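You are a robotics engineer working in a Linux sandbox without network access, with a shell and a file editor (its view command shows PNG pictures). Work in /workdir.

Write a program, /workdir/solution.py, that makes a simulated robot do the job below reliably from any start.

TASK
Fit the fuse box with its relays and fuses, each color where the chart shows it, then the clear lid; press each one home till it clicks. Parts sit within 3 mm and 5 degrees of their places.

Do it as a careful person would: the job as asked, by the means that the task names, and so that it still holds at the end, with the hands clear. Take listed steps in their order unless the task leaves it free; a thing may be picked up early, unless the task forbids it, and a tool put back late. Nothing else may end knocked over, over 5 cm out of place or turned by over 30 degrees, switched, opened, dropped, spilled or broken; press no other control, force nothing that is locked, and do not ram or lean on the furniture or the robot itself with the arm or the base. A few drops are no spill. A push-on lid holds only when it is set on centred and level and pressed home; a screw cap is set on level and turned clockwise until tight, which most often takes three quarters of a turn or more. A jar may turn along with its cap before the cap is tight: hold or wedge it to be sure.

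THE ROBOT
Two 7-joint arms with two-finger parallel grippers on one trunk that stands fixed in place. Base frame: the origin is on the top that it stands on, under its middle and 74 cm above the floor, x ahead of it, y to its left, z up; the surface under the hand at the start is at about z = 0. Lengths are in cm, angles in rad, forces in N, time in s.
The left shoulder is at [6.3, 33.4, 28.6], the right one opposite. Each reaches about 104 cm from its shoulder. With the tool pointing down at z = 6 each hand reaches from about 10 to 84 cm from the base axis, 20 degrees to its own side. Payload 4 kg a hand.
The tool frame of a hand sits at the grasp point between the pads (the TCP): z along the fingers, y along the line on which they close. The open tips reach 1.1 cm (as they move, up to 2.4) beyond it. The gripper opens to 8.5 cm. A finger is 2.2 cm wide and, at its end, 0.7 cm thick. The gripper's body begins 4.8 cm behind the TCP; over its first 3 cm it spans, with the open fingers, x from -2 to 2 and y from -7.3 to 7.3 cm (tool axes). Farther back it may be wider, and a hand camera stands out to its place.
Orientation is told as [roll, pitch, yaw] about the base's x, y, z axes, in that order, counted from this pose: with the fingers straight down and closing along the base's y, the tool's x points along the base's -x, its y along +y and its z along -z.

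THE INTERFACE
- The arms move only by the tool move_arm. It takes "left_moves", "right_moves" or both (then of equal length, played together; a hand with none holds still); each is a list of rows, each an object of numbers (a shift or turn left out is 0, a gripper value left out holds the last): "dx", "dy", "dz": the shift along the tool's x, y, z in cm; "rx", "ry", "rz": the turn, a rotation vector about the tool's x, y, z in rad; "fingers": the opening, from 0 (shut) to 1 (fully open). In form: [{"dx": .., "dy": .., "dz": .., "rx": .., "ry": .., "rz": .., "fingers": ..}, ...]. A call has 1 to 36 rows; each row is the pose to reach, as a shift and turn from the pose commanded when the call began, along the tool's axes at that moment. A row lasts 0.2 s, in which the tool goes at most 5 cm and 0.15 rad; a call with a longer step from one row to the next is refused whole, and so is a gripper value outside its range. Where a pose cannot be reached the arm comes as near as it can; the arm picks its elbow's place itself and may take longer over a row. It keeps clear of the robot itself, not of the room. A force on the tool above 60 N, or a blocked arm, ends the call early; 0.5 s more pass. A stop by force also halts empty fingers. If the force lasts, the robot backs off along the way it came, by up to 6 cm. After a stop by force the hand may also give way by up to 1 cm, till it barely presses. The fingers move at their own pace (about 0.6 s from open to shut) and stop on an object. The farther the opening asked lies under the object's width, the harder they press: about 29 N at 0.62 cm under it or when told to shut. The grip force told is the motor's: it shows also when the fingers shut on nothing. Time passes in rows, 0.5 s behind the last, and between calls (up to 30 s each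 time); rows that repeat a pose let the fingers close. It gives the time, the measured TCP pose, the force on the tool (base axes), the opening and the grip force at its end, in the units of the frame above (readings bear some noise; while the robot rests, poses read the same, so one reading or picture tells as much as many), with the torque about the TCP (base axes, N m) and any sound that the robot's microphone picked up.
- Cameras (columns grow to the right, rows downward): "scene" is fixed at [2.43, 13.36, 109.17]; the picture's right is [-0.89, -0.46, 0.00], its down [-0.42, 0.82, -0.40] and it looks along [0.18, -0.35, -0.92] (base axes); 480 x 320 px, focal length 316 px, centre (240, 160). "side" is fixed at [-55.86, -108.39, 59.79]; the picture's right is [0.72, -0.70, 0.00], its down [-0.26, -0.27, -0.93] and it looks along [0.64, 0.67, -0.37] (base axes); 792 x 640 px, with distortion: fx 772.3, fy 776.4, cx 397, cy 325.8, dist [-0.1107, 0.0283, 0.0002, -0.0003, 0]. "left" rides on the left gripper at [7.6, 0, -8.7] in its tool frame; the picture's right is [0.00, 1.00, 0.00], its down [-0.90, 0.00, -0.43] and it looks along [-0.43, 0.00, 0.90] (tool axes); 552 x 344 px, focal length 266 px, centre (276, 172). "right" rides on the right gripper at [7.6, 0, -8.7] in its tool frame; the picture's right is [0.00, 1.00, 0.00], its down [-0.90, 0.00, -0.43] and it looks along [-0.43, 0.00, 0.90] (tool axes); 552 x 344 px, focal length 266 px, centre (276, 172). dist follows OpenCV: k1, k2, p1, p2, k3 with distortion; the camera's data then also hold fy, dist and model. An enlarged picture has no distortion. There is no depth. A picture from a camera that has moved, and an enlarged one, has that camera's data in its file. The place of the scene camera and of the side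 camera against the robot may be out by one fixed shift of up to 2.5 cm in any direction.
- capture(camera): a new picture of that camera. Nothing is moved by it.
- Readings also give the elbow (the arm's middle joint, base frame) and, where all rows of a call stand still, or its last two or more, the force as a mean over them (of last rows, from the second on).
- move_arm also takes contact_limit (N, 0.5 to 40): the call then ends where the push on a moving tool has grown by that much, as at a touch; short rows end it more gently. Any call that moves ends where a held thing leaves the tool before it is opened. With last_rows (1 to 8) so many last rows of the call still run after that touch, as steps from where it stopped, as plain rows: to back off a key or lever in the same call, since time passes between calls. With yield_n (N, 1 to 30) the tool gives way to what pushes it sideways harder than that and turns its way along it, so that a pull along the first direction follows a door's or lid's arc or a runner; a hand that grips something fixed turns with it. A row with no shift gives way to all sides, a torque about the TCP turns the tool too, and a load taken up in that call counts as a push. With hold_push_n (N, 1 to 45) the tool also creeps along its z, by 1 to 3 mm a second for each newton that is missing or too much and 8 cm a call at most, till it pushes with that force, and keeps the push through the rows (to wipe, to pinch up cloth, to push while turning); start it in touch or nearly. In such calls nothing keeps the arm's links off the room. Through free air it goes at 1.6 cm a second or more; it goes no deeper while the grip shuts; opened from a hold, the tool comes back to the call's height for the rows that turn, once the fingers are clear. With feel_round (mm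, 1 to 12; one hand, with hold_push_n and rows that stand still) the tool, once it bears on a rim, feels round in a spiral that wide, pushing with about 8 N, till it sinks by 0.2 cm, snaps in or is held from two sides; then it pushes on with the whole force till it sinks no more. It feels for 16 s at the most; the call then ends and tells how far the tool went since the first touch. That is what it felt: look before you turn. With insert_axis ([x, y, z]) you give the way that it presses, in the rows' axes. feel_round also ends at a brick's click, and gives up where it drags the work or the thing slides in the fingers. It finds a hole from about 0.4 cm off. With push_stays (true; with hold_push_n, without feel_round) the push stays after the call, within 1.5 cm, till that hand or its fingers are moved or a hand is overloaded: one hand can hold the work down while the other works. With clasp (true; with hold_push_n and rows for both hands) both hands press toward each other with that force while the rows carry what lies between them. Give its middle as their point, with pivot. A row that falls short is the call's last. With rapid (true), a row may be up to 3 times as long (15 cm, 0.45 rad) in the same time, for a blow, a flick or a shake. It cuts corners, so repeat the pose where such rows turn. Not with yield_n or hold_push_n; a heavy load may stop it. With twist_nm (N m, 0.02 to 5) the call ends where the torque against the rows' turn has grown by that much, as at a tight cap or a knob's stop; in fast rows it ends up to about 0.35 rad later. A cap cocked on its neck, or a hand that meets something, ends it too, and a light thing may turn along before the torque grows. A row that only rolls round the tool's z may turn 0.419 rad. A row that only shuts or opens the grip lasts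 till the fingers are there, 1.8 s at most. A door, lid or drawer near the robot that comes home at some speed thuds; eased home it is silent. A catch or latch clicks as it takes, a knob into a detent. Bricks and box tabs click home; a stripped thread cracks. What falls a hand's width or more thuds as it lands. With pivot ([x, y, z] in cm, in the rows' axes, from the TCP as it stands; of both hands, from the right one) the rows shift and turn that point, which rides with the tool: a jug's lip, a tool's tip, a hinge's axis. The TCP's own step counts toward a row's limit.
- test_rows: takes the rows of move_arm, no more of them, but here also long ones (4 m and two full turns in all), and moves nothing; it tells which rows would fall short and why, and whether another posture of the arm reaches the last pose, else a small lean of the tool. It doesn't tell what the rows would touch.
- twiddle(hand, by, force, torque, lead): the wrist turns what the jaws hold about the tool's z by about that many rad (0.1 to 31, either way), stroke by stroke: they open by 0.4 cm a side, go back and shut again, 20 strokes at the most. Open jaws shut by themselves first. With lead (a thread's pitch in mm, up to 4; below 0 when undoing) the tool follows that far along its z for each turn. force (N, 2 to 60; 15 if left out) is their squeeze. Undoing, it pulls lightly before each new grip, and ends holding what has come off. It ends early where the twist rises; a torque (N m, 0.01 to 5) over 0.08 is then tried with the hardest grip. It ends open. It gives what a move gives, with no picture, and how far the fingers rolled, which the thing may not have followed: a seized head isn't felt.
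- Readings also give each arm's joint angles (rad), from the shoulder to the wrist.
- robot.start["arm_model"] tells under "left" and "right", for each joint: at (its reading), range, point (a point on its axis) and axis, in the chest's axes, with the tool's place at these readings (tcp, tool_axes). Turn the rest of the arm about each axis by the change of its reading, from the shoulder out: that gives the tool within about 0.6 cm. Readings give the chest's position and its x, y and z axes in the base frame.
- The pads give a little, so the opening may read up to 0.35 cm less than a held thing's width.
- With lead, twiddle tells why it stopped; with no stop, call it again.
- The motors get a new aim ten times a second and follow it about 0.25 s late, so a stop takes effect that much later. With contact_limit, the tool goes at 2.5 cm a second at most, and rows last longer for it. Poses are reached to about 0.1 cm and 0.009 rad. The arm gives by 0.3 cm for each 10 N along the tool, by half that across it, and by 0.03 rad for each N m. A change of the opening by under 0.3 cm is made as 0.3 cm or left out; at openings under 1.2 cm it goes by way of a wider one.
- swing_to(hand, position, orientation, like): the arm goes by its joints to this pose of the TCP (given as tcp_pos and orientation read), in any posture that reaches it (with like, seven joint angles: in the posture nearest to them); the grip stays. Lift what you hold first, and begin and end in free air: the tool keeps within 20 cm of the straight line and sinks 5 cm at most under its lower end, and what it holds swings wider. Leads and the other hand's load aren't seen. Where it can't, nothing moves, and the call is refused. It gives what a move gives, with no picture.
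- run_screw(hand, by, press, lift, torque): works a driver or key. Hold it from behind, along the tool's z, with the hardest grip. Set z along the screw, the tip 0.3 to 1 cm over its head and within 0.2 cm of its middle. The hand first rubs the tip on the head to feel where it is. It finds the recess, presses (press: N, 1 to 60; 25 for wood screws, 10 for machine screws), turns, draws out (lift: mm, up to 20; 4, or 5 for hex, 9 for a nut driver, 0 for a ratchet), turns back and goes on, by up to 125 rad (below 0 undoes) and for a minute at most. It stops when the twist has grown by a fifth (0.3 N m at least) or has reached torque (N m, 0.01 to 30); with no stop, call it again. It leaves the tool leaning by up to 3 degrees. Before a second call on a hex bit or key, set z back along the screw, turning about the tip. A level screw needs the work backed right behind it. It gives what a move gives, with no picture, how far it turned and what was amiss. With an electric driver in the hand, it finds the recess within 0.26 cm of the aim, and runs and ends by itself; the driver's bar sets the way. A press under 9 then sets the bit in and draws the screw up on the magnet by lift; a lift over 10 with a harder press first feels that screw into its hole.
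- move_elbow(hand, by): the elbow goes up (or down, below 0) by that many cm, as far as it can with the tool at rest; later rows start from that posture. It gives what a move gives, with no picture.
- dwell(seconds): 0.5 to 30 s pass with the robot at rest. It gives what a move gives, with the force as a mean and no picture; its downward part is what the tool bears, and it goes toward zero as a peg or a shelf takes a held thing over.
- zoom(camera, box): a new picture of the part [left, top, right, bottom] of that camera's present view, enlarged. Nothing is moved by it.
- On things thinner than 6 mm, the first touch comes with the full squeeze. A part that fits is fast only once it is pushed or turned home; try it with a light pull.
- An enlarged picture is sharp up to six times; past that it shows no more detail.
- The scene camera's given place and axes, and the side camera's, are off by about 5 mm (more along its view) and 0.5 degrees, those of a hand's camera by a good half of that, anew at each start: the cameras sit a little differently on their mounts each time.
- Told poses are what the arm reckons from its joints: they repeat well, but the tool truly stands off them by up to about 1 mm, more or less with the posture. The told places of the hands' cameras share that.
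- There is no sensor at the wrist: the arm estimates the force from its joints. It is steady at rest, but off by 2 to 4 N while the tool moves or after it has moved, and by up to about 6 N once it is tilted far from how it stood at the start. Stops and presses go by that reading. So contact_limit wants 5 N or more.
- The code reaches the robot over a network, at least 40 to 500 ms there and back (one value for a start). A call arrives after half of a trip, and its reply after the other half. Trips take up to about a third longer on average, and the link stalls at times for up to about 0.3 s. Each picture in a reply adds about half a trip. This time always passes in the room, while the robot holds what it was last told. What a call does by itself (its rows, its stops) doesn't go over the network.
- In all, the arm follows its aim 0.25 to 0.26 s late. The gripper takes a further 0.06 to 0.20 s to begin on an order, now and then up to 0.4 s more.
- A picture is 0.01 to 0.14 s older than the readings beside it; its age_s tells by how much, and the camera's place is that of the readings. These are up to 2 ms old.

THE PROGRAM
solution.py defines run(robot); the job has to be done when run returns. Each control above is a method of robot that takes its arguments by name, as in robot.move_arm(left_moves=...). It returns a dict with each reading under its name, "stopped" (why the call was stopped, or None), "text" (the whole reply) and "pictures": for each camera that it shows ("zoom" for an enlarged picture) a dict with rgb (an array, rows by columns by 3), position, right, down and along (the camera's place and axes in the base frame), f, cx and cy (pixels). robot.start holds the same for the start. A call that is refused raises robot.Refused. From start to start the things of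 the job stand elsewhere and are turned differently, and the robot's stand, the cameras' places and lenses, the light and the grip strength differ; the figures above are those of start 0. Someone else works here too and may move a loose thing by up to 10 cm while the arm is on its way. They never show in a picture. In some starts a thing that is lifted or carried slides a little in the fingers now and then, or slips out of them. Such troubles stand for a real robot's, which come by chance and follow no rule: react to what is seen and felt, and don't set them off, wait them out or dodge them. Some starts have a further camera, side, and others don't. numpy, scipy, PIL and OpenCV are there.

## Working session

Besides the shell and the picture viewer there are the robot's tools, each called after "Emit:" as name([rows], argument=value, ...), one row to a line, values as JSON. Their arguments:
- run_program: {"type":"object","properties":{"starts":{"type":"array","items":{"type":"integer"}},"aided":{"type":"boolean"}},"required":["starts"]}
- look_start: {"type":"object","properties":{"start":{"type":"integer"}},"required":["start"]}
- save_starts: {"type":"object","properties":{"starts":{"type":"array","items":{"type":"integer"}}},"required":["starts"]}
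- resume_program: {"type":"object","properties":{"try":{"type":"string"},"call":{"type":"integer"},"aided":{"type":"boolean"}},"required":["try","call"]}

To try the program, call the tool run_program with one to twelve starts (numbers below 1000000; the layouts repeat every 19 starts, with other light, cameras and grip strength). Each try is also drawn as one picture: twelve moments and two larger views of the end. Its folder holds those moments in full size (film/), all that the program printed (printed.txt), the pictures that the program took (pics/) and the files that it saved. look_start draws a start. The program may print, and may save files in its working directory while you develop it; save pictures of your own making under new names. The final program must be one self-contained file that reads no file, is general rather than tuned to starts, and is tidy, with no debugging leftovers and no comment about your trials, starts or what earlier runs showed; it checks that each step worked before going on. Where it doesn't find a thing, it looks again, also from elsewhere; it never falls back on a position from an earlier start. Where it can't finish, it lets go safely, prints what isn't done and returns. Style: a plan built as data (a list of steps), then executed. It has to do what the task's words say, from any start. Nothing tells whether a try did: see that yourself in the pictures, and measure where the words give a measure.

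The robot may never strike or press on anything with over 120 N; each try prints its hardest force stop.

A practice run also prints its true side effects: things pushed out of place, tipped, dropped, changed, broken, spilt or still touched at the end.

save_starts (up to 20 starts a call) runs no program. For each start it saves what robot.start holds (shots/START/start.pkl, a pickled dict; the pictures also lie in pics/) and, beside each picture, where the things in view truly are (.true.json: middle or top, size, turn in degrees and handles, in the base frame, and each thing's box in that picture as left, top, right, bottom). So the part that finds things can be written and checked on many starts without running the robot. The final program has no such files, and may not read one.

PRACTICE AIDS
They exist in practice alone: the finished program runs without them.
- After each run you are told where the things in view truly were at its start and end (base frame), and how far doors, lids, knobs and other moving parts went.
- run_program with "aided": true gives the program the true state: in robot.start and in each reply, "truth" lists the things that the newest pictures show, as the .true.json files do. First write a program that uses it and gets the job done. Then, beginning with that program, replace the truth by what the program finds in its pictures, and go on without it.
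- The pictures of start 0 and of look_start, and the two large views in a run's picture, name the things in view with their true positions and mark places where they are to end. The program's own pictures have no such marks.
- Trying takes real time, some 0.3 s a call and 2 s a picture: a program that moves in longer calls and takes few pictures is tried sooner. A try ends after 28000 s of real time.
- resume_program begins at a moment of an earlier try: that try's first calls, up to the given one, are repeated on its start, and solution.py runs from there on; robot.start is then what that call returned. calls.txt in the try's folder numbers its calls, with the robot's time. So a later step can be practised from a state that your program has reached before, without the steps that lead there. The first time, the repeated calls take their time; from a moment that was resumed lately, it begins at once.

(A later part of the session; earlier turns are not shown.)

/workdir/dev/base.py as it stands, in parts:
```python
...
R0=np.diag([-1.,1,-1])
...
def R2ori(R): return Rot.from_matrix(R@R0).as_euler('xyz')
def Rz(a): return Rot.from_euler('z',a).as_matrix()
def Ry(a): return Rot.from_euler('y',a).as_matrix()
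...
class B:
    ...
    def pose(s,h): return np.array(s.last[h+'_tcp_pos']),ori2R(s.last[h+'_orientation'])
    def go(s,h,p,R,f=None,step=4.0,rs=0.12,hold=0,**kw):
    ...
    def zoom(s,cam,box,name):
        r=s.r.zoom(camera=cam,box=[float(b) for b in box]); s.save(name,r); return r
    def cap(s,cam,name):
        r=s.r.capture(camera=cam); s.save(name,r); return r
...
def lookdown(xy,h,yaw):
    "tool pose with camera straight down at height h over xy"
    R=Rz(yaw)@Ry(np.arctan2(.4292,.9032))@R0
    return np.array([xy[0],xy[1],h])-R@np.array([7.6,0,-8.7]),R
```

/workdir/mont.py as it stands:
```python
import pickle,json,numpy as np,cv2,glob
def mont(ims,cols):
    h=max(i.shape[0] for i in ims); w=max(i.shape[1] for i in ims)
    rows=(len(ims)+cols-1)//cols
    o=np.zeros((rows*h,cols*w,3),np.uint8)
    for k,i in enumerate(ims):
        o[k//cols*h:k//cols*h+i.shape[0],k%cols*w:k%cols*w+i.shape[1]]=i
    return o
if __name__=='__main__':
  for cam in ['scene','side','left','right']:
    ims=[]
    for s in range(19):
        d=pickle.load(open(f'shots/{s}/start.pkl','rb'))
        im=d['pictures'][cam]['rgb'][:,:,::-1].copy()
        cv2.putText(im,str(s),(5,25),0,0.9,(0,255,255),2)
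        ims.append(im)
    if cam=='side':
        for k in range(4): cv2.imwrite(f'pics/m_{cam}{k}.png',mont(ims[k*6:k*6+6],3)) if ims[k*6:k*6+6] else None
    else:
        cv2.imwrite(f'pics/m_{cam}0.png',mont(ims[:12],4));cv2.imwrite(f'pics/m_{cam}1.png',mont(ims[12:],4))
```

View /workdir/pics/a.png

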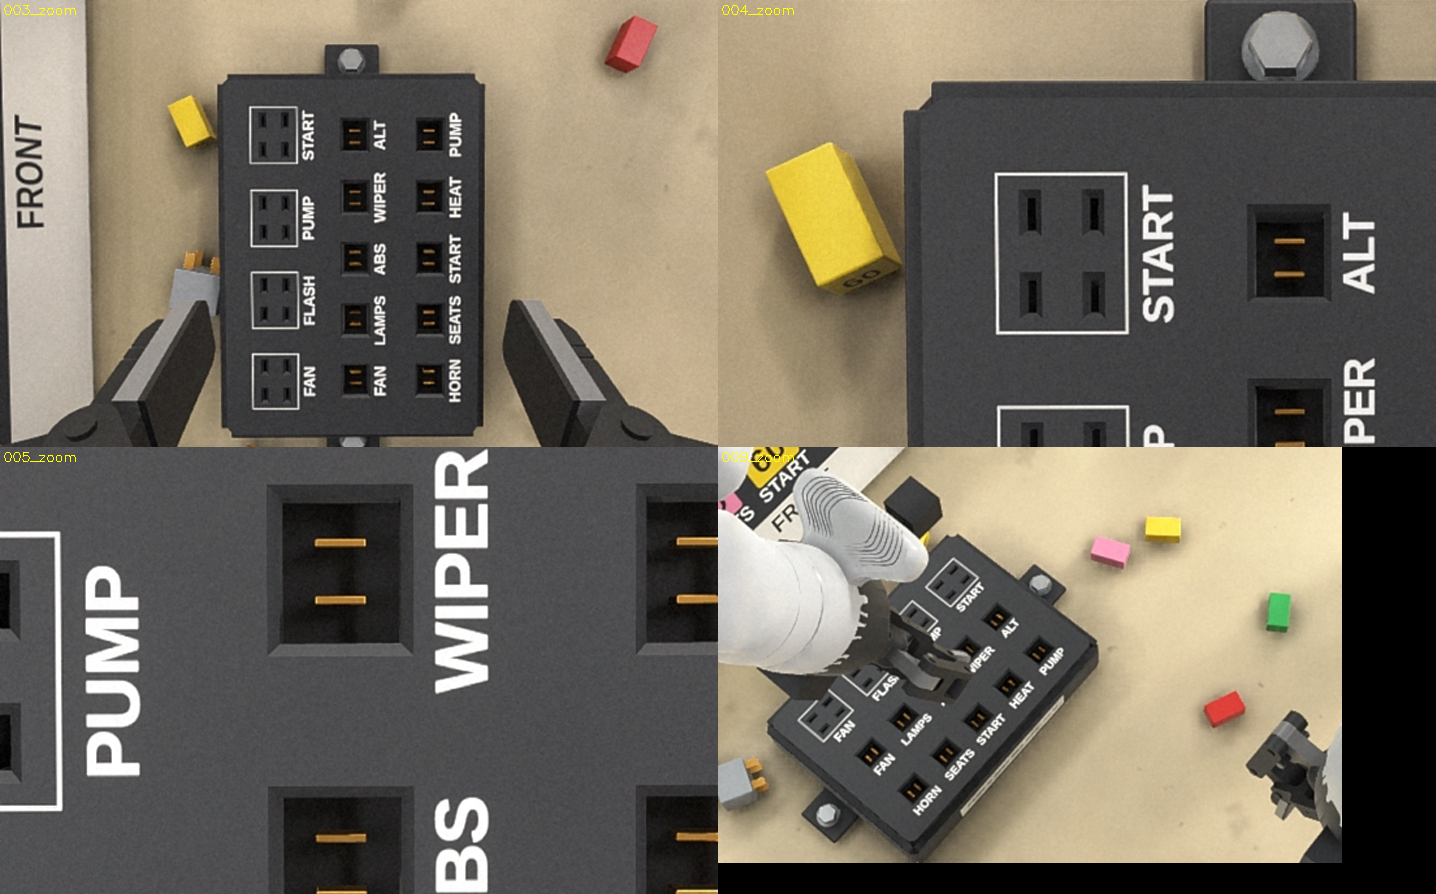

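```bash
cd /workdir; cat > dev/kin.py <<'E'
class Kin:
    def __init__(s,m,chest):
        s.at=np.array(m['at']); s.lo,s.hi=np.array(m['range']).T
        s.pt=np.array(m['point'])+chest
        s.ax=np.array(m['axis']); s.ax/=np.linalg.norm(s.ax,axis=1)[:,None]
        s.tcp=np.array(m['tcp'])+chest
        s.R=Rot.from_matrix(np.array(m['tool_axes']).T).as_matrix()
        s.K=np.array([np.cross(np.eye(3),a) for a in s.ax]); s.K2=s.K@s.K
    def fk(s,q):
        q=np.atleast_2d(q); n=len(q); d=q-s.at
        R=np.tile(np.eye(3),(n,1,1)); t=np.zeros((n,3)); P=np.empty((n,7,3)); A=np.empty((n,7,3))
        for j in range(7):
            P[:,j]=R@s.pt[j]+t; A[:,j]=R@s.ax[j]
            R=R@(np.eye(3)+np.sin(d[:,j,None,None])*s.K[j]+(1-np.cos(d[:,j,None,None]))*s.K2[j])
            t=P[:,j]-R@s.pt[j]
        return R@s.tcp+t,R@s.R,P,A
    def ik(s,p,R,q0,it=40,margin=0.05):
        q=np.array(np.atleast_2d(q0),float)
        for i in range(it):
            t,Rq,P,A=s.fk(q)
            e=np.concatenate([(p-t)/30,Rot.from_matrix(R@Rq.transpose(0,2,1)).as_rotvec()],1)
            J=np.concatenate([np.cross(A,t[:,None]-P)/30,A],2).transpose(0,2,1)
            dq=(J.transpose(0,2,1)@np.linalg.solve(J@J.transpose(0,2,1)+1e-3*np.eye(6),e[...,None]))[...,0]
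            dq*=np.minimum(1,0.5/(np.abs(dq).max(1)+1e-9))[:,None]
            q=np.clip(q+dq,s.lo+margin,s.hi-margin)
        return q,np.linalg.norm(e,axis=1)
E
cat > t1.py <<'E'
exec(open('dev/base.py').read()); exec(open('dev/kin.py').read())
np.set_printoptions(precision=3,suppress=True,linewidth=150)
d=pickle.load(open('shots/0/start.pkl','rb'))
for h in ['left','right']:
    k=Kin(d['arm_model'][h],np.array(d['chest position']))
    p,R,P,A=k.fk(np.zeros(7)); print(p,R,P,A,sep='\n')
    for s in range(1,6):
        e=pickle.load(open(f'shots/{s}/start.pkl','rb'))
        print(k.fk(e[h+'_joint angles'])[0]-e[h+'_tcp_pos'],np.array(e[h+'_joint angles']))
E
python3 t1.py
```

```text
[[  5.985  32.868 133.049]]
[[[-1. -0. -0.]
  [ 0. -1.  0.]
  [-0.  0.  1.]]]
[[[  6.     33.     15.75 ]
  [  6.002  33.538  28.58 ]
  [  5.992  34.174  49.62 ]
  [  5.995  33.537  70.66 ]
  [  5.987  32.901  91.503]
  [  5.992  32.883 102.099]
  [  5.992  32.869 118.849]]]
[[[ 0.  0. -1.]
  [-0.  1.  0.]
  [-0. -0.  1.]
  [ 0.  1.  0.]
  [-0.  0.  1.]
  [ 0.  1. -0.]
  [-0.  0.  1.]]]
[[-0.03  -0.006 -0.052]] [ 0.829  0.4    0.031  1.522 -0.012  1.222  2.344]
[[ 0.026  0.006 -0.023]] [-0.269  0.393 -0.688  1.478  0.251  1.36   2.707]
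[[ 0.003  0.031 -0.036]] [ 0.567  0.466  1.094  1.573 -0.419  1.361 -2.569]
[[ 0.066 -0.081  0.004]] [ 0.73   0.545  1.354  1.642 -0.539  1.396 -2.447]
[[ 0.04   0.025 -0.009]] [-0.548  0.325 -1.187  1.557  0.302  1.464  2.489]
[[  5.997 -32.862 133.034]]
[[[-1.  0. -0.]
  [-0. -1.  0.]
  [-0.  0.  1.]]]
[[[  6.    -33.     15.75 ]
  [  5.996 -33.541  28.58 ]
  [  6.005 -34.172  49.618]
  [  6.005 -33.537  70.657]
  [  6.004 -32.903  91.494]
  [  6.    -32.881 102.084]
  [  5.996 -32.863 118.834]]]
[[[ 0.  0.  1.]
  [-0.  1.  0.]
  [-0.  0. -1.]
  [ 0.  1. -0.]
  [ 0. -0. -1.]
  [-0.  1. -0.]
  [ 0. -0. -1.]]]
[[-0.078 -0.005 -0.01 ]] [ 0.223  0.365  0.848  1.569 -0.279  1.335 -2.482]
[[ 0.    -0.068 -0.005]] [ 0.108  0.419 -0.595  1.527  0.241  1.271  2.407]
[[ 0.064 -0.028 -0.03 ]] [ 0.668  0.323 -0.12   1.534  0.044  1.286  2.346]
[[ 0.044 -0.078 -0.016]] [ 0.464  0.211 -0.258  1.546  0.054  1.395  2.416]
[[-0.024  0.024  0.047]] [-0.183  0.298 -0.798  1.485  0.213  1.447  2.522]
```

```bash
cd /workdir; cat > dev/x.py <<'E'
CAMP=np.array([7.6,0,-8.7]); CAMA=np.array([-.4292,0,.9032])
class X(B):
    def __init__(s,robot):
        B.__init__(s,robot)
        s.k={h:Kin(robot.start['arm_model'][h],np.array(robot.start['chest position'])) for h in('left','right')}
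        s.rng=np.random.default_rng(0)
    def q(s,h): return np.array(s.last[h+'_joint angles'])
    def solve(s,h,p,R):
        k=s.k[h]; q0=s.q(h)
        seeds=np.clip(q0+s.rng.normal(size=(40,7))*[.6,.4,.8,.5,.8,.5,2],k.lo,k.hi)
        q,e=k.ik(p,R,seeds)
        _,_,P,_=k.fk(q)
        c=np.abs(q-q0)@[1,1,1,1,1,1,.2]+1000*(e>2e-3)+np.maximum(0,50-P[:,3,2])*.3+100*(P[:,5,2]<12)
        i=c.argmin(); return q[i],c[i]
    def swing(s,h,p,R,q=None):
        if q is None: q,c=s.solve(h,p,R)
        t=time.time(); t0=s.last['time_s']; qa=s.q(h)
        try:
            s.last=s.r.swing_to(hand=h,position=[float(x) for x in p],orientation=[float(x) for x in R2ori(R)],like=[float(x) for x in q])
        except s.r.Refused as e:
            print('REFUSED',e); return False
        print('swing',h,'dq max %.2f'%np.abs(q-qa).max(),'err',np.round(s.q(h)-q,3),np.round(s.pose(h)[0]-p,2),'t %.1f %.1f'%(s.last['time_s']-t0,time.time()-t),s.last['stopped'],[l for l in s.last['text'].split('\n') if not l.startswith(('left_','right_','chest','time'))])
        return True
    def view(s,h,tg,dist,az,el,names,zooms,rolls=(0,.5,-.5,1,-1,np.pi)):
        tg=np.array(tg,float); az,el=np.radians([az,el])
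        a=-np.array([np.cos(az)*np.cos(el),np.sin(az)*np.cos(el),np.sin(el)])
        best=None
        for roll in rolls:
            y=np.array([-np.sin(az),np.cos(az),0.]); y=Rot.from_rotvec(a*roll).apply(y)
            Rc=np.stack([np.cross(y,a),y,a],1)
            R=Rc@Ry(np.arctan2(.4292,.9032))
            p=tg-a*dist-R@CAMP
            q,c=s.solve(h,p,R); c+=abs(roll)+1000*(p[2]<5)
            if best is None or c<best[0]: best=c,q,p,R
        if best[0]>900: print('no view',names); return
        p0,Rn=s.pose(h)
        if s.swing(h,best[2],best[3],best[1]):
            for i,z in enumerate(zooms):
                s.zoom(h,(276-276/z,172-172/z,276+276/z,172+172/z),f'{names}_{i}')
E
cat > dev/e2.py <<'E'
def run(robot):
    b=X(robot)
    h='left'
    b.view(h,(38.4,24.2,.7),22,156,89,'fuse_top',[6])
    b.view(h,(38.4,24.2,.7),24,156,45,'fuse_a',[6],rolls=(np.pi,2.5,-2.5))
    b.view(h,(38.4,24.2,.7),24,156,89,'fuse_top2',[1])
    b.view(h,(38.4,24.2,.7),24,-24,55,'fuse_b',[6])
    b.view(h,(72.8,28.6,1.2),24,180,80,'rel_top',[6])
    b.view(h,(72.8,28.6,1.2),24,109,50,'rel_a',[6],rolls=(np.pi,2.5,-2.5,0))
    b.view(h,(72.8,28.6,1.2),24,180,80,'rel_top2',[1])
    b.view(h,(72.8,28.6,1.2),24,-71,50,'rel_b',[6],rolls=(np.pi,2.5,-2.5,0))
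    b.view(h,(51,8,2),35,90,80,'box_top',[1.5])
    b.view(h,(51,8,2),35,90,35,'box_front',[2,6],rolls=(np.pi,2.5,-2.5,0))
    b.view(h,(30,28,0),45,90,80,'t',[1])
    b.view(h,(0,0,8),35,60,35,'post_a',[1.5],rolls=(np.pi,2.5,-2.5,0))
    b.view(h,(0,0,8),35,20,55,'post_b',[1.5],rolls=(np.pi,2.5,-2.5,0))
    b.view(h,(37.5,-3.3,36),40,90,10,'grip_a',[1.5],rolls=(np.pi,0,2.5,-2.5))
    b.view(h,(37.5,-3.3,36),40,45,10,'grip_b',[1.5],rolls=(np.pi,0,2.5,-2.5))
    b.view(h,(30,38,0),45,90,80,'t2',[1])
    h='right'
    b.view(h,(82.4,-14.2,3),35,180,70,'lid_a',[1.5],rolls=(np.pi,2.5,-2.5,0))
    b.view(h,(82.4,-14.2,3),30,150,40,'lid_b',[1.5,4],rolls=(np.pi,2.5,-2.5,0))
    b.view(h,(51,8,2),35,180,35,'box_side',[2,6],rolls=(np.pi,2.5,-2.5,0))
E
cat dev/base.py dev/kin.py dev/x.py dev/e2.py > solution.py
```

```text
(no output)
```

Emit:
run_program(starts=[3])

```text
start 3: the program ran to its end; ended at 121 s after 38 calls; force stops 0; side effects: none; picture: runs/003_start3/film.png
truly, at the start (base frame, cm): green fuse middle [29.0, 22.5, 0.7], turned -57.0 degrees; pink fuse middle [33.6, 8.5, 0.7], turned 22.0 degrees; red fuse middle [10.2, 5.5, 0.7], turned 149.0 degrees; blue fuse middle [12.0, 22.5, 0.7], turned -121.0 degrees; yellow fuse middle [43.4, -4.4, 0.7], turned 114.0 degrees; blue fuse middle [67.9, 12.7, 0.7], turned 153.0 degrees; pink fuse middle [11.6, -2.7, 0.7], turned -152.0 degrees; yellow fuse middle [29.2, 10.6, 0.7], turned 37.0 degrees; red fuse middle [38.4, 24.2, 0.7], turned -114.0 degrees; green fuse middle [17.8, -2.1, 0.7], turned 113.0 degrees; gray relay middle [66.9, -0.9, 1.2], turned 62.0 degrees; orange relay middle [74.7, 15.6, 1.2], turned -85.0 degrees; white relay middle [72.8, 28.6, 1.2], turned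 -161.0 degrees; gray relay middle [53.8, -3.7, 1.2], turned 79.0 degrees; clear lid middle [82.4, -14.2, 2.9], turned -101.0 degrees; fuse chart middle [46.8, -21.1, 13.3], turned 180.0 degrees
truly, at the end (base frame, cm): green fuse middle [29.0, 22.5, 0.7], turned -57.0 degrees; pink fuse middle [33.6, 8.5, 0.7], turned 22.0 degrees; red fuse middle [10.2, 5.5, 0.7], turned 149.0 degrees; blue fuse middle [12.0, 22.5, 0.7], turned -121.0 degrees; yellow fuse middle [43.4, -4.4, 0.7], turned 114.0 degrees; blue fuse middle [67.9, 12.7, 0.7], turned 153.0 degrees; pink fuse middle [11.6, -2.7, 0.7], turned -152.0 degrees; yellow fuse middle [29.2, 10.6, 0.7], turned 37.0 degrees; red fuse middle [38.4, 24.2, 0.7], turned -114.0 degrees; green fuse middle [17.8, -2.1, 0.7], turned 113.0 degrees; gray relay middle [66.9, -0.9, 1.2], turned 62.0 degrees; orange relay middle [74.7, 15.6, 1.2], turned -85.0 degrees; white relay middle [72.8, 28.6, 1.2], turned -161.0 degrees; gray relay middle [53.8, -3.7, 1.2], turned 79.0 degrees; clear lid middle [82.4, -14.2, 2.9], turned -101.0 degrees; fuse chart middle [46.8, -21.1, 13.3], turned 180.0 degrees
swing left dq max 0.34 err [-0.007 -0.003 -0.012 -0.     0.006 -0.001 -0.006] [-0.07 -0.04 -0.04] t 2.0 0.7 None []
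no view fuse_a
swing left dq max 0.04 err [ 0.002  0.001  0.007 -0.001 -0.006  0.003  0.006] [ 0.01 -0.03  0.02] t 1.6 0.5 None []
swing left dq max 3.26 err [-0.032 -0.029 -0.067  0.001  0.046 -0.026 -0.054] [-0.04  0.    0.01] t 10.7 3.7 None []
swing left dq max 0.89 err [-0.01  -0.002 -0.012 -0.003  0.024  0.001 -0.018] [ 0.01  0.04 -0.05] t 4.2 1.4 None []
swing left dq max 0.62 err [-0.022 -0.01  -0.04  -0.006  0.035 -0.017 -0.018] [-0.03  0.03  0.03] t 3.1 1.1 None []
swing left dq max 2.51 err [-0.036 -0.011 -0.066 -0.007  0.046 -0.034 -0.029] [ 0.03 -0.02 -0.03] t 8.6 2.8 None []
swing left dq max 1.60 err [-0.006 -0.003 -0.022  0.002  0.022 -0.002 -0.012] [ 0.    0.   -0.02] t 6.2 2.1 None []
swing left dq max 1.66 err [-0.036 -0.008 -0.057 -0.002  0.023 -0.022 -0.022] [0.01 0.   0.06] t 6.2 2.1 None []
swing left dq max 0.75 err [-0.007 -0.003 -0.01   0.002  0.004 -0.01  -0.005] [ 0.   -0.02  0.01] t 3.6 1.2 None []
swing left dq max 1.05 err [ 0.053 -0.     0.057 -0.    -0.003  0.005  0.009] [-0.04 -0.01  0.01] t 4.5 1.3 None []
swing left dq max 4.02 err [ 0.325 -0.009  0.32   0.004 -0.009  0.001  0.003] [ 0.06 -0.03  0.03] t 12.9 4.5 None []
swing left dq max 3.99 err [-0.03   0.017 -0.046 -0.002  0.017 -0.013 -0.027] [-0.03  0.05 -0.01] t 12.9 4.1 None []
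REFUSED it found no way there; nothing moved
swing left dq max 3.20 err [ 0.011 -0.009  0.056 -0.006 -0.043  0.009  0.019] [ 0.01  0.   -0.02] t 11.0 3.9 None []
swing left dq max 2.98 err [ 0.011 -0.003  0.012 -0.002 -0.004  0.002  0.004] [ 0.03 -0.02 -0.04] t 10.1 4.0 None []
swing right dq max 3.05 err [-0.004  0.001 -0.002 -0.004 -0.019  0.004  0.023] [ 0.01 -0.05 -0.04] t 10.1 3.6 None []
swing right dq max 2.19 err [-0.015 -0.002 -0.028 -0.001  0.049  0.002 -0.043] [ 0.01 -0.01 -0.02] t 7.8 2.8 None []
swing right dq max 0.93 err [-0.031 -0.008 -0.056  0.006  0.04   0.006 -0.034] [-0.06 -0.   -0.03] t 4.1 1.3 None []
```

```bash
cd /workdir; cat > pk.py <<'E'
#!/usr/bin/env python3
"pk.py out cols scale pkl..."
import sys,cv2,numpy as np,os,pickle
from mont import mont
out,cols,sc=sys.argv[1],int(sys.argv[2]),float(sys.argv[3])
ims=[]
for f in sys.argv[4:]:
    d=pickle.load(open(f,'rb'))
    i=list(d['pictures'].values())[0]['rgb'][:,:,::-1].copy(); i=cv2.resize(i,None,fx=sc,fy=sc,interpolation=cv2.INTER_AREA if sc<1 else cv2.INTER_CUBIC)
    cv2.putText(i,os.path.basename(f)[:-4],(3,14),0,0.45,(0,255,255),1); ims.append(i)
cv2.imwrite(out,mont(ims,cols))
E
chmod +x pk.py; cd runs/003_start3; export PYTHONPATH=/workdir; ../../pk.py ../../pics/a.png 3 1 fuse_top_0.pkl fuse_b_0.pkl rel_top_0.pkl rel_a_0.pkl rel_b_0.pkl box_front_0.pkl box_front_1.pkl box_side_0.pkl box_side_1.pkl; ../../pk.py ../../pics/b.png 3 1 post_a_0.pkl post_b_0.pkl grip_b_0.pkl lid_a_0.pkl lid_b_0.pkl lid_b_1.pkl
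```

```text
Traceback (most recent call last):
  File "/workdir/runs/003_start3/../../pk.py", line 3, in <module>
    import sys,cv2,numpy as np,os,pickle
ModuleNotFoundError: No module named 'cv2'
Traceback (most recent call last):
  File "/workdir/runs/003_start3/../../pk.py", line 3, in <module>
    import sys,cv2,numpy as np,os,pickle
ModuleNotFoundError: No module named 'cv2'
```

View /workdir/pics/a.png

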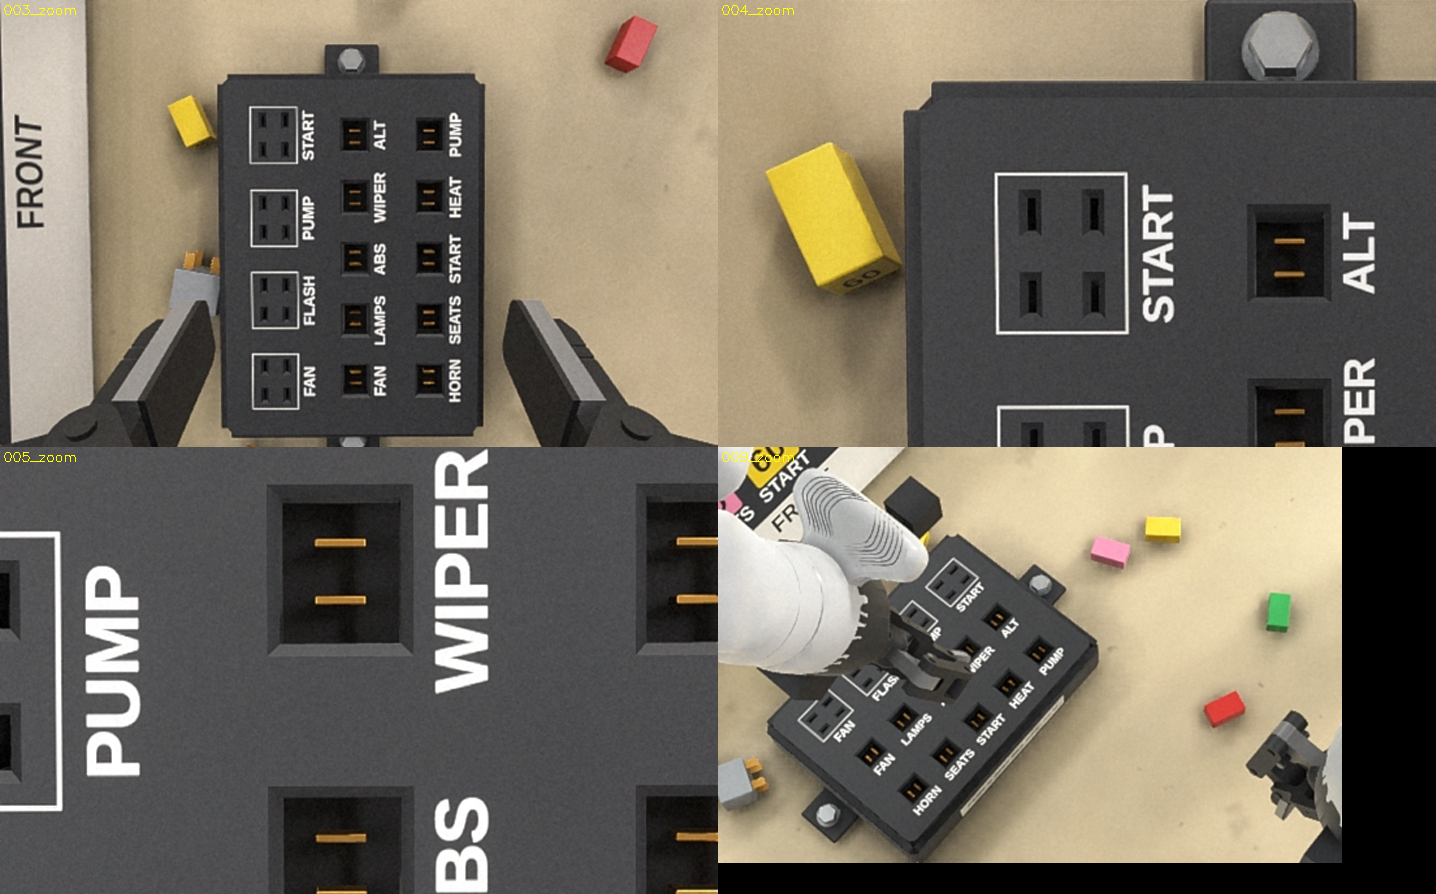

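View /workdir/pics/b.png

```text
The path /workdir/pics/b.png does not exist. Please provide a valid path.
```

```bash
cd /workdir; echo $PYTHONPATH; R=runs/003_start3; ./pk.py pics/a.png 3 1 $R/{fuse_top_0,fuse_b_0,rel_top_0,rel_a_0,rel_b_0,box_front_0,box_front_1,box_side_0,box_side_1}.pkl; ./pk.py pics/b.png 3 1 $R/{post_a_0,post_b_0,grip_b_0,lid_a_0,lid_b_0,lid_b_1}.pkl
```

```text
(no output)
```

View /workdir/pics/a.png

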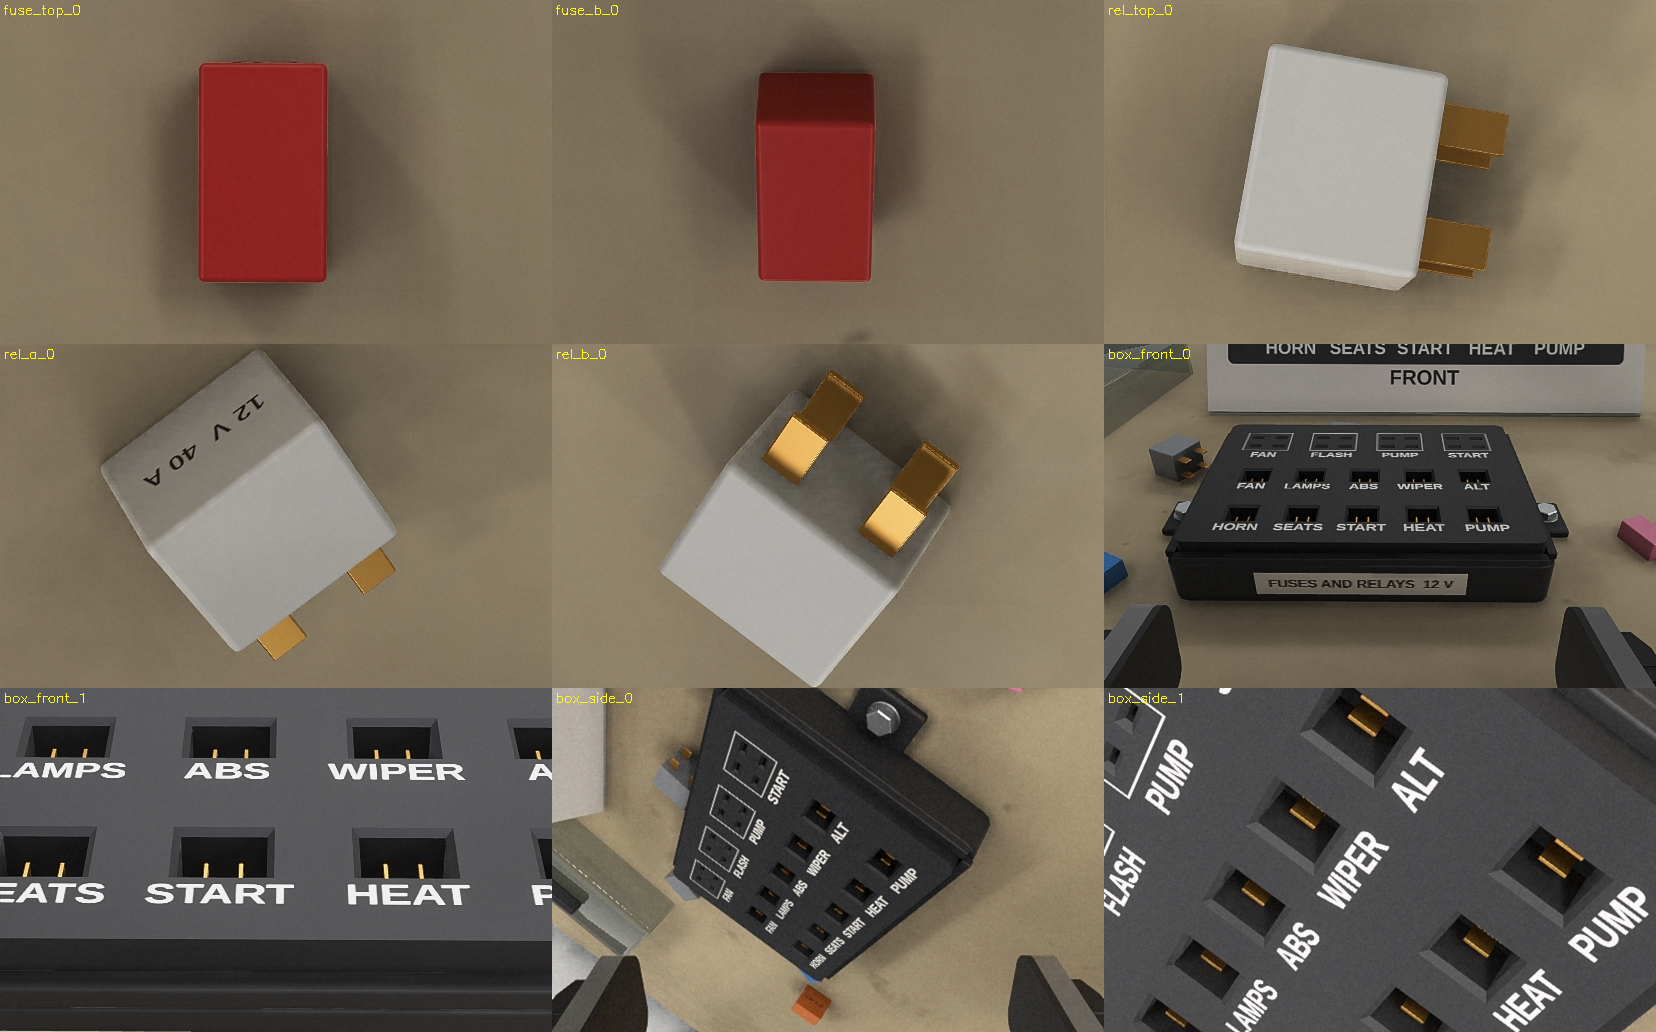

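View /workdir/pics/b.png

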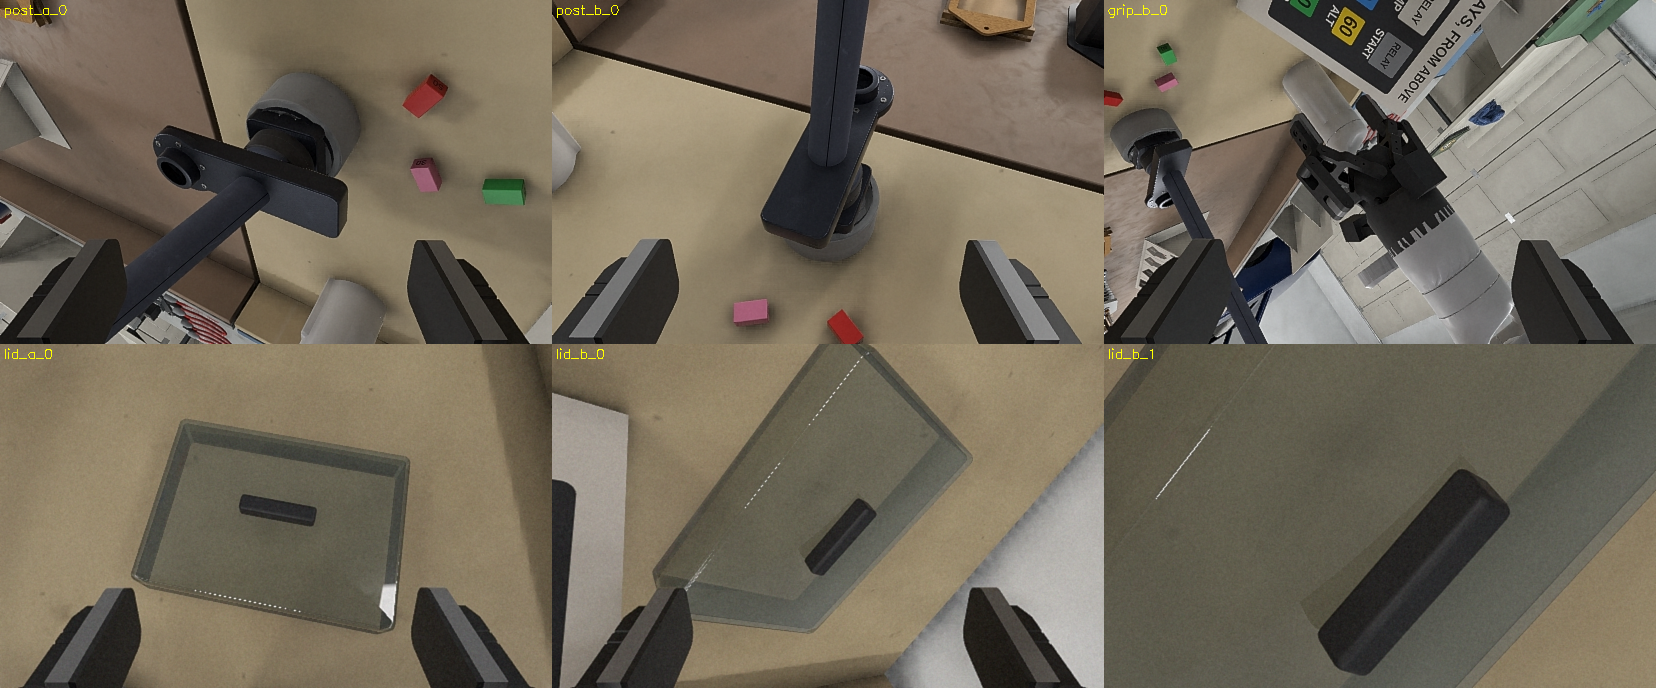

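```bash
cd /workdir; cat > dev/e3.py <<'E'
def rep(b,h,tag):
    r=b.last
    print(tag,r['time_s'],r[h+'_tcp_pos'],r[h+'_orientation'],'F',r[h+'_contact_force'],'w',r[h+'_width'],r[h+'_grasp_force'],r['stopped'],[l for l in r['text'].split('\n') if not l.startswith(('left_','right_','chest','time'))])
def run(robot):
    b=X(robot)
    h='left'
    pi=(np.pi,2.5,-2.5,0)
    b.view(h,(37.5,-3.3,36),32,90,15,'grip_a',[1.5],rolls=(0,.5,-.5,1,-1,1.57,-1.57,np.pi))
    b.view(h,(37.5,-3.3,36),32,150,10,'grip_c',[1.5],rolls=(0,.5,-.5,1,-1,1.57,-1.57,np.pi))
    b.view(h,(30,28,0),45,90,80,'t',[1])
    b.view(h,(0,0,8),35,90,55,'post_c',[1.5,1],rolls=pi)
    b.view(h,(0,0,8),35,0,70,'post_d',[1.5,1],rolls=pi)
    b.view(h,(0,0,8),35,30,30,'post_e',[1.5,1],rolls=pi)
    b.view(h,(30,28,0),45,90,80,'t',[1])
    b.swing('right',np.array([25,-40,36.]),R0)
    R=Rz(np.pi)@R0
    for i,(x,y,z) in enumerate([(51,7,22),(57,7,22),(51,13,22),(51,7,12)]):
        p,R=lookdown((x,y),z+8,-np.pi/2+np.pi)
        if i==0: b.swing(h,p,R)
        else: b.go(h,p,R,hold=2)
        rep(b,h,'v')
        b.zoom(h,(276-276/1.5,172-172/1.5,276+276/1.5,172+172/1.5),f'bt{i}')
    for i,(u,v) in enumerate([(0,0),(1,0),(0,1),(1,1)]):
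        b.zoom(h,(92+u*184,50+v*115,92+u*184+184,50+v*115+115),f'bq{i}')
    R=Rz(np.pi/2)@R0
    b.go(h,(51,9.3,10),R,f=0,hold=3); rep(b,h,'over box')
    b.go(h,(51,9.3,7),R,hold=3); rep(b,h,'over box')
    b.go(h,(51,9.3,4.5),R,step=.1,contact_limit=6); rep(b,h,'touch box')
    b.go(h,(51,9.3,10),R)
    for f in (0,.2,.35,.5,1):
        b.go(h,(51,27,8),R,f=f,hold=4)
        b.cap(h,f'fing{int(f*100)}')
        b.go(h,(51,27,3.3),R,hold=2); rep(b,h,'above')
        b.go(h,(51,27,0.5),R,step=.1,contact_limit=6); rep(b,h,'touch table')
        b.last=robot.dwell(seconds=.5); rep(b,h,'dwell')
E
cat dev/base.py dev/kin.py dev/x.py dev/e3.py > solution.py
```

```text
(no output)
```

Emit:
run_program(starts=[3])

```text
start 3: the program ran to its end; ended at 109 s after 57 calls; force stops 0; side effects: none; picture: runs/004_start3/film.png
truly, at the start (base frame, cm): green fuse middle [29.0, 22.5, 0.7], turned -57.0 degrees; pink fuse middle [33.6, 8.5, 0.7], turned 22.0 degrees; red fuse middle [10.2, 5.5, 0.7], turned 149.0 degrees; blue fuse middle [12.0, 22.5, 0.7], turned -121.0 degrees; yellow fuse middle [43.4, -4.4, 0.7], turned 114.0 degrees; blue fuse middle [67.9, 12.7, 0.7], turned 153.0 degrees; pink fuse middle [11.6, -2.7, 0.7], turned -152.0 degrees; yellow fuse middle [29.2, 10.6, 0.7], turned 37.0 degrees; red fuse middle [38.4, 24.2, 0.7], turned -114.0 degrees; green fuse middle [17.8, -2.1, 0.7], turned 113.0 degrees; gray relay middle [66.9, -0.9, 1.2], turned 62.0 degrees; orange relay middle [74.7, 15.6, 1.2], turned -85.0 degrees; white relay middle [72.8, 28.6, 1.2], turned -161.0 degrees; gray relay middle [53.8, -3.7, 1.2], turned 79.0 degrees; clear lid middle [82.4, -14.2, 2.9], turned -101.0 degrees; fuse chart middle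 [46.8, -21.1, 13.3], turned 180.0 degrees
truly, at the end (base frame, cm): green fuse middle [29.0, 22.5, 0.7], turned -57.0 degrees; pink fuse middle [33.6, 8.5, 0.7], turned 22.0 degrees; red fuse middle [10.2, 5.5, 0.7], turned 149.0 degrees; blue fuse middle [12.0, 22.5, 0.7], turned -121.0 degrees; yellow fuse middle [43.4, -4.4, 0.7], turned 114.0 degrees; blue fuse middle [67.9, 12.7, 0.7], turned 153.0 degrees; pink fuse middle [11.6, -2.7, 0.7], turned -152.0 degrees; yellow fuse middle [29.2, 10.6, 0.7], turned 37.0 degrees; red fuse middle [38.4, 24.2, 0.7], turned -114.0 degrees; green fuse middle [17.8, -2.1, 0.7], turned 113.0 degrees; gray relay middle [66.9, -0.9, 1.2], turned 62.0 degrees; orange relay middle [74.7, 15.6, 1.2], turned -85.0 degrees; white relay middle [72.8, 28.6, 1.2], turned -161.0 degrees; gray relay middle [53.8, -3.7, 1.2], turned 79.0 degrees; clear lid middle [82.4, -14.2, 2.9], turned -101.0 degrees; fuse chart middle [46.8, -21.1, 13.3], turned 180.0 degrees
turn about the tool's z of: [2.618, -5.585]", "stopped in row 14 (left hand): the force on the tool changed by as much as was asked; the commanded pose now lies on the row's line, as far along as the tool got"]
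dwell 80.0 [51.0, 26.99, 2.38] [-0.002, -0.003, 1.572] F [-0.4, 0.3, 0.4] w 1.69 0.3 None []
above 83.9 [51.06, 26.99, 3.29] [-0.003, 0.002, 1.574] F [-0.6, -0.9, 1.6] w 2.99 0.1 None ["left joints allow a turn about the tool's z of: [2.618, -5.585]"]
touch table 87.6 [51.03, 27.01, 2.33] [-0.002, 0.0, 1.574] F [-1.8, 1.2, 0.4] w 2.99 0.8 stopped in row 15 (left hand): the force on the tool changed by as much as was asked; the commanded pose now lies on the row's line, as far along as the tool got ["left joints allow a turn about the tool's z of: [2.618, -5.585]", "stopped in row 15 (left hand): the force on the tool changed by as much as was asked; the commanded pose now lies on the row's line, as far along as the tool got"]
dwell 88.9 [51.04, 27.01, 2.34] [-0.003, 0.0, 1.574] F [-1.7, 1.3, 0.1] w 2.99 0.1 None []
above 92.9 [51.01, 26.98, 3.27] [0.0, 0.0, 1.572] F [0.5, -0.4, 1.8] w 4.29 0.1 None ["left joints allow a turn about the tool's z of: [2.618, -5.585]"]
touch table 96.8 [51.02, 26.95, 2.17] [0.0, 0.0, 1.572] F [0.9, -1.2, 1.6] w 4.32 0.1 stopped in row 16 (left hand): the force on the tool changed by as much as was asked; the commanded pose now lies on the row's line, as far along as the tool got ["left joints allow a turn about the tool's z of: [2.618, -5.585]", "stopped in row 16 (left hand): the force on the tool changed by as much as was asked; the commanded pose now lies on the row's line, as far along as the tool got"]
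dwell 98.0 [51.04, 26.94, 2.17] [0.0, 0.0, 1.572] F [1.1, -1.3, 1.3] w 4.32 0.5 None []
above 102.0 [50.99, 26.92, 3.35] [-0.002, 0.0, 1.564] F [-0.5, -0.8, -0.4] w 8.53 0.2 None ["left joints allow a turn about the tool's z of: [2.618, -5.585]"]
touch table 107.7 [50.95, 27.03, 1.07] [0.003, 0.003, 1.571] F [-0.8, -0.1, 2.6] w 8.53 0.0 stopped in row 25 (left hand): the force on the tool changed by as much as was asked; the commanded pose now lies on the row's line, as far along as the tool got ["left joints allow a turn about the tool's z of: [2.618, -5.585]", "stopped in row 25 (left hand): the force on the tool changed by as much as was asked; the commanded pose now lies on the row's line, as far along as the tool got"]
dwell 109.0 [50.97, 27.03, 1.07] [0.003, 0.003, 1.571] F [-0.7, -0.1, 2.4] w 8.53 0.0 None []
```

```bash
cd /workdir; R=runs/004_start3; cut -c1-125 $R/printed.txt | grep -vE "^swing" | head -20; ./pk.py pics/a.png 3 1 $R/{grip_a_0,grip_c_0,post_c_0,post_d_0,post_e_0,bt0,fing0,fing20,fing50}.pkl
```

```text
REFUSED it found no way there; nothing moved
v 45.9 [51.01, 10.16, 18.87] [0.002, 0.445, 1.571] F [-0.3, -0.5, 1.5] w 8.53 0.1 None []
v 47.9 [57.0, 10.11, 18.9] [0.002, 0.447, 1.571] F [1.6, -0.2, 1.7] w 8.53 0.0 None ["left joints allow a turn about the tool
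v 50.0 [50.98, 16.07, 18.9] [-0.005, 0.44, 1.567] F [0.3, -1.3, 1.9] w 8.53 0.1 None ["left joints allow a turn about the too
v 52.2 [51.04, 10.17, 8.85] [0.002, 0.442, 1.576] F [0.9, 0.4, 0.2] w 8.53 0.0 None ["left joints allow a turn about the tool
over box 56.4 [51.0, 9.37, 10.03] [0.002, 0.002, 1.565] F [0.1, -0.4, 0.6] w 0.0 30.3 None ["left joints allow a turn about t
over box 58.0 [50.99, 9.29, 6.98] [-0.005, 0.0, 1.574] F [-0.2, -0.8, 0.1] w 0.0 29.1 None ["left joints allow a turn about t
touch box 60.9 [50.98, 9.3, 6.35] [-0.004, -0.002, 1.574] F [-0.6, -0.4, -0.6] w 0.0 29.6 stopped in row 11 (left hand): the 
above 66.4 [51.0, 27.05, 3.32] [0.005, 0.002, 1.573] F [0.9, -1.0, 0.7] w 0.0 30.1 None ["left joints allow a turn about the 
touch table 69.9 [51.06, 26.99, 2.36] [0.005, 0.002, 1.573] F [-0.5, 0.5, 1.5] w 0.0 29.6 stopped in row 13 (left hand): the 
dwell 71.2 [51.06, 26.99, 2.36] [0.005, 0.002, 1.573] F [-0.5, 0.5, 1.2] w 0.0 29.7 None []
above 75.1 [51.03, 26.99, 3.23] [-0.002, -0.003, 1.572] F [-0.9, -0.8, 0.1] w 1.69 0.0 None ["left joints allow a turn about 
touch table 78.7 [50.99, 26.99, 2.38] [-0.002, -0.003, 1.572] F [-0.5, 0.3, 0.7] w 1.69 0.3 stopped in row 14 (left hand): th
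dwell 80.0 [51.0, 26.99, 2.38] [-0.002, -0.003, 1.572] F [-0.4, 0.3, 0.4] w 1.69 0.3 None []
above 83.9 [51.06, 26.99, 3.29] [-0.003, 0.002, 1.574] F [-0.6, -0.9, 1.6] w 2.99 0.1 None ["left joints allow a turn about t
touch table 87.6 [51.03, 27.01, 2.33] [-0.002, 0.0, 1.574] F [-1.8, 1.2, 0.4] w 2.99 0.8 stopped in row 15 (left hand): the f
dwell 88.9 [51.04, 27.01, 2.34] [-0.003, 0.0, 1.574] F [-1.7, 1.3, 0.1] w 2.99 0.1 None []
above 92.9 [51.01, 26.98, 3.27] [0.0, 0.0, 1.572] F [0.5, -0.4, 1.8] w 4.29 0.1 None ["left joints allow a turn about the too
touch table 96.8 [51.02, 26.95, 2.17] [0.0, 0.0, 1.572] F [0.9, -1.2, 1.6] w 4.32 0.1 stopped in row 16 (left hand): the forc
dwell 98.0 [51.04, 26.94, 2.17] [0.0, 0.0, 1.572] F [1.1, -1.3, 1.3] w 4.32 0.5 None []Traceback (most recent call last):
  File "/workdir/./pk.py", line 8, in <module>
    d=pickle.load(open(f,'rb'))
                  ~~~~^^^^^^^^
FileNotFoundError: [Errno 2] No such file or directory: 'runs/004_start3/post_d_0.pkl'
```

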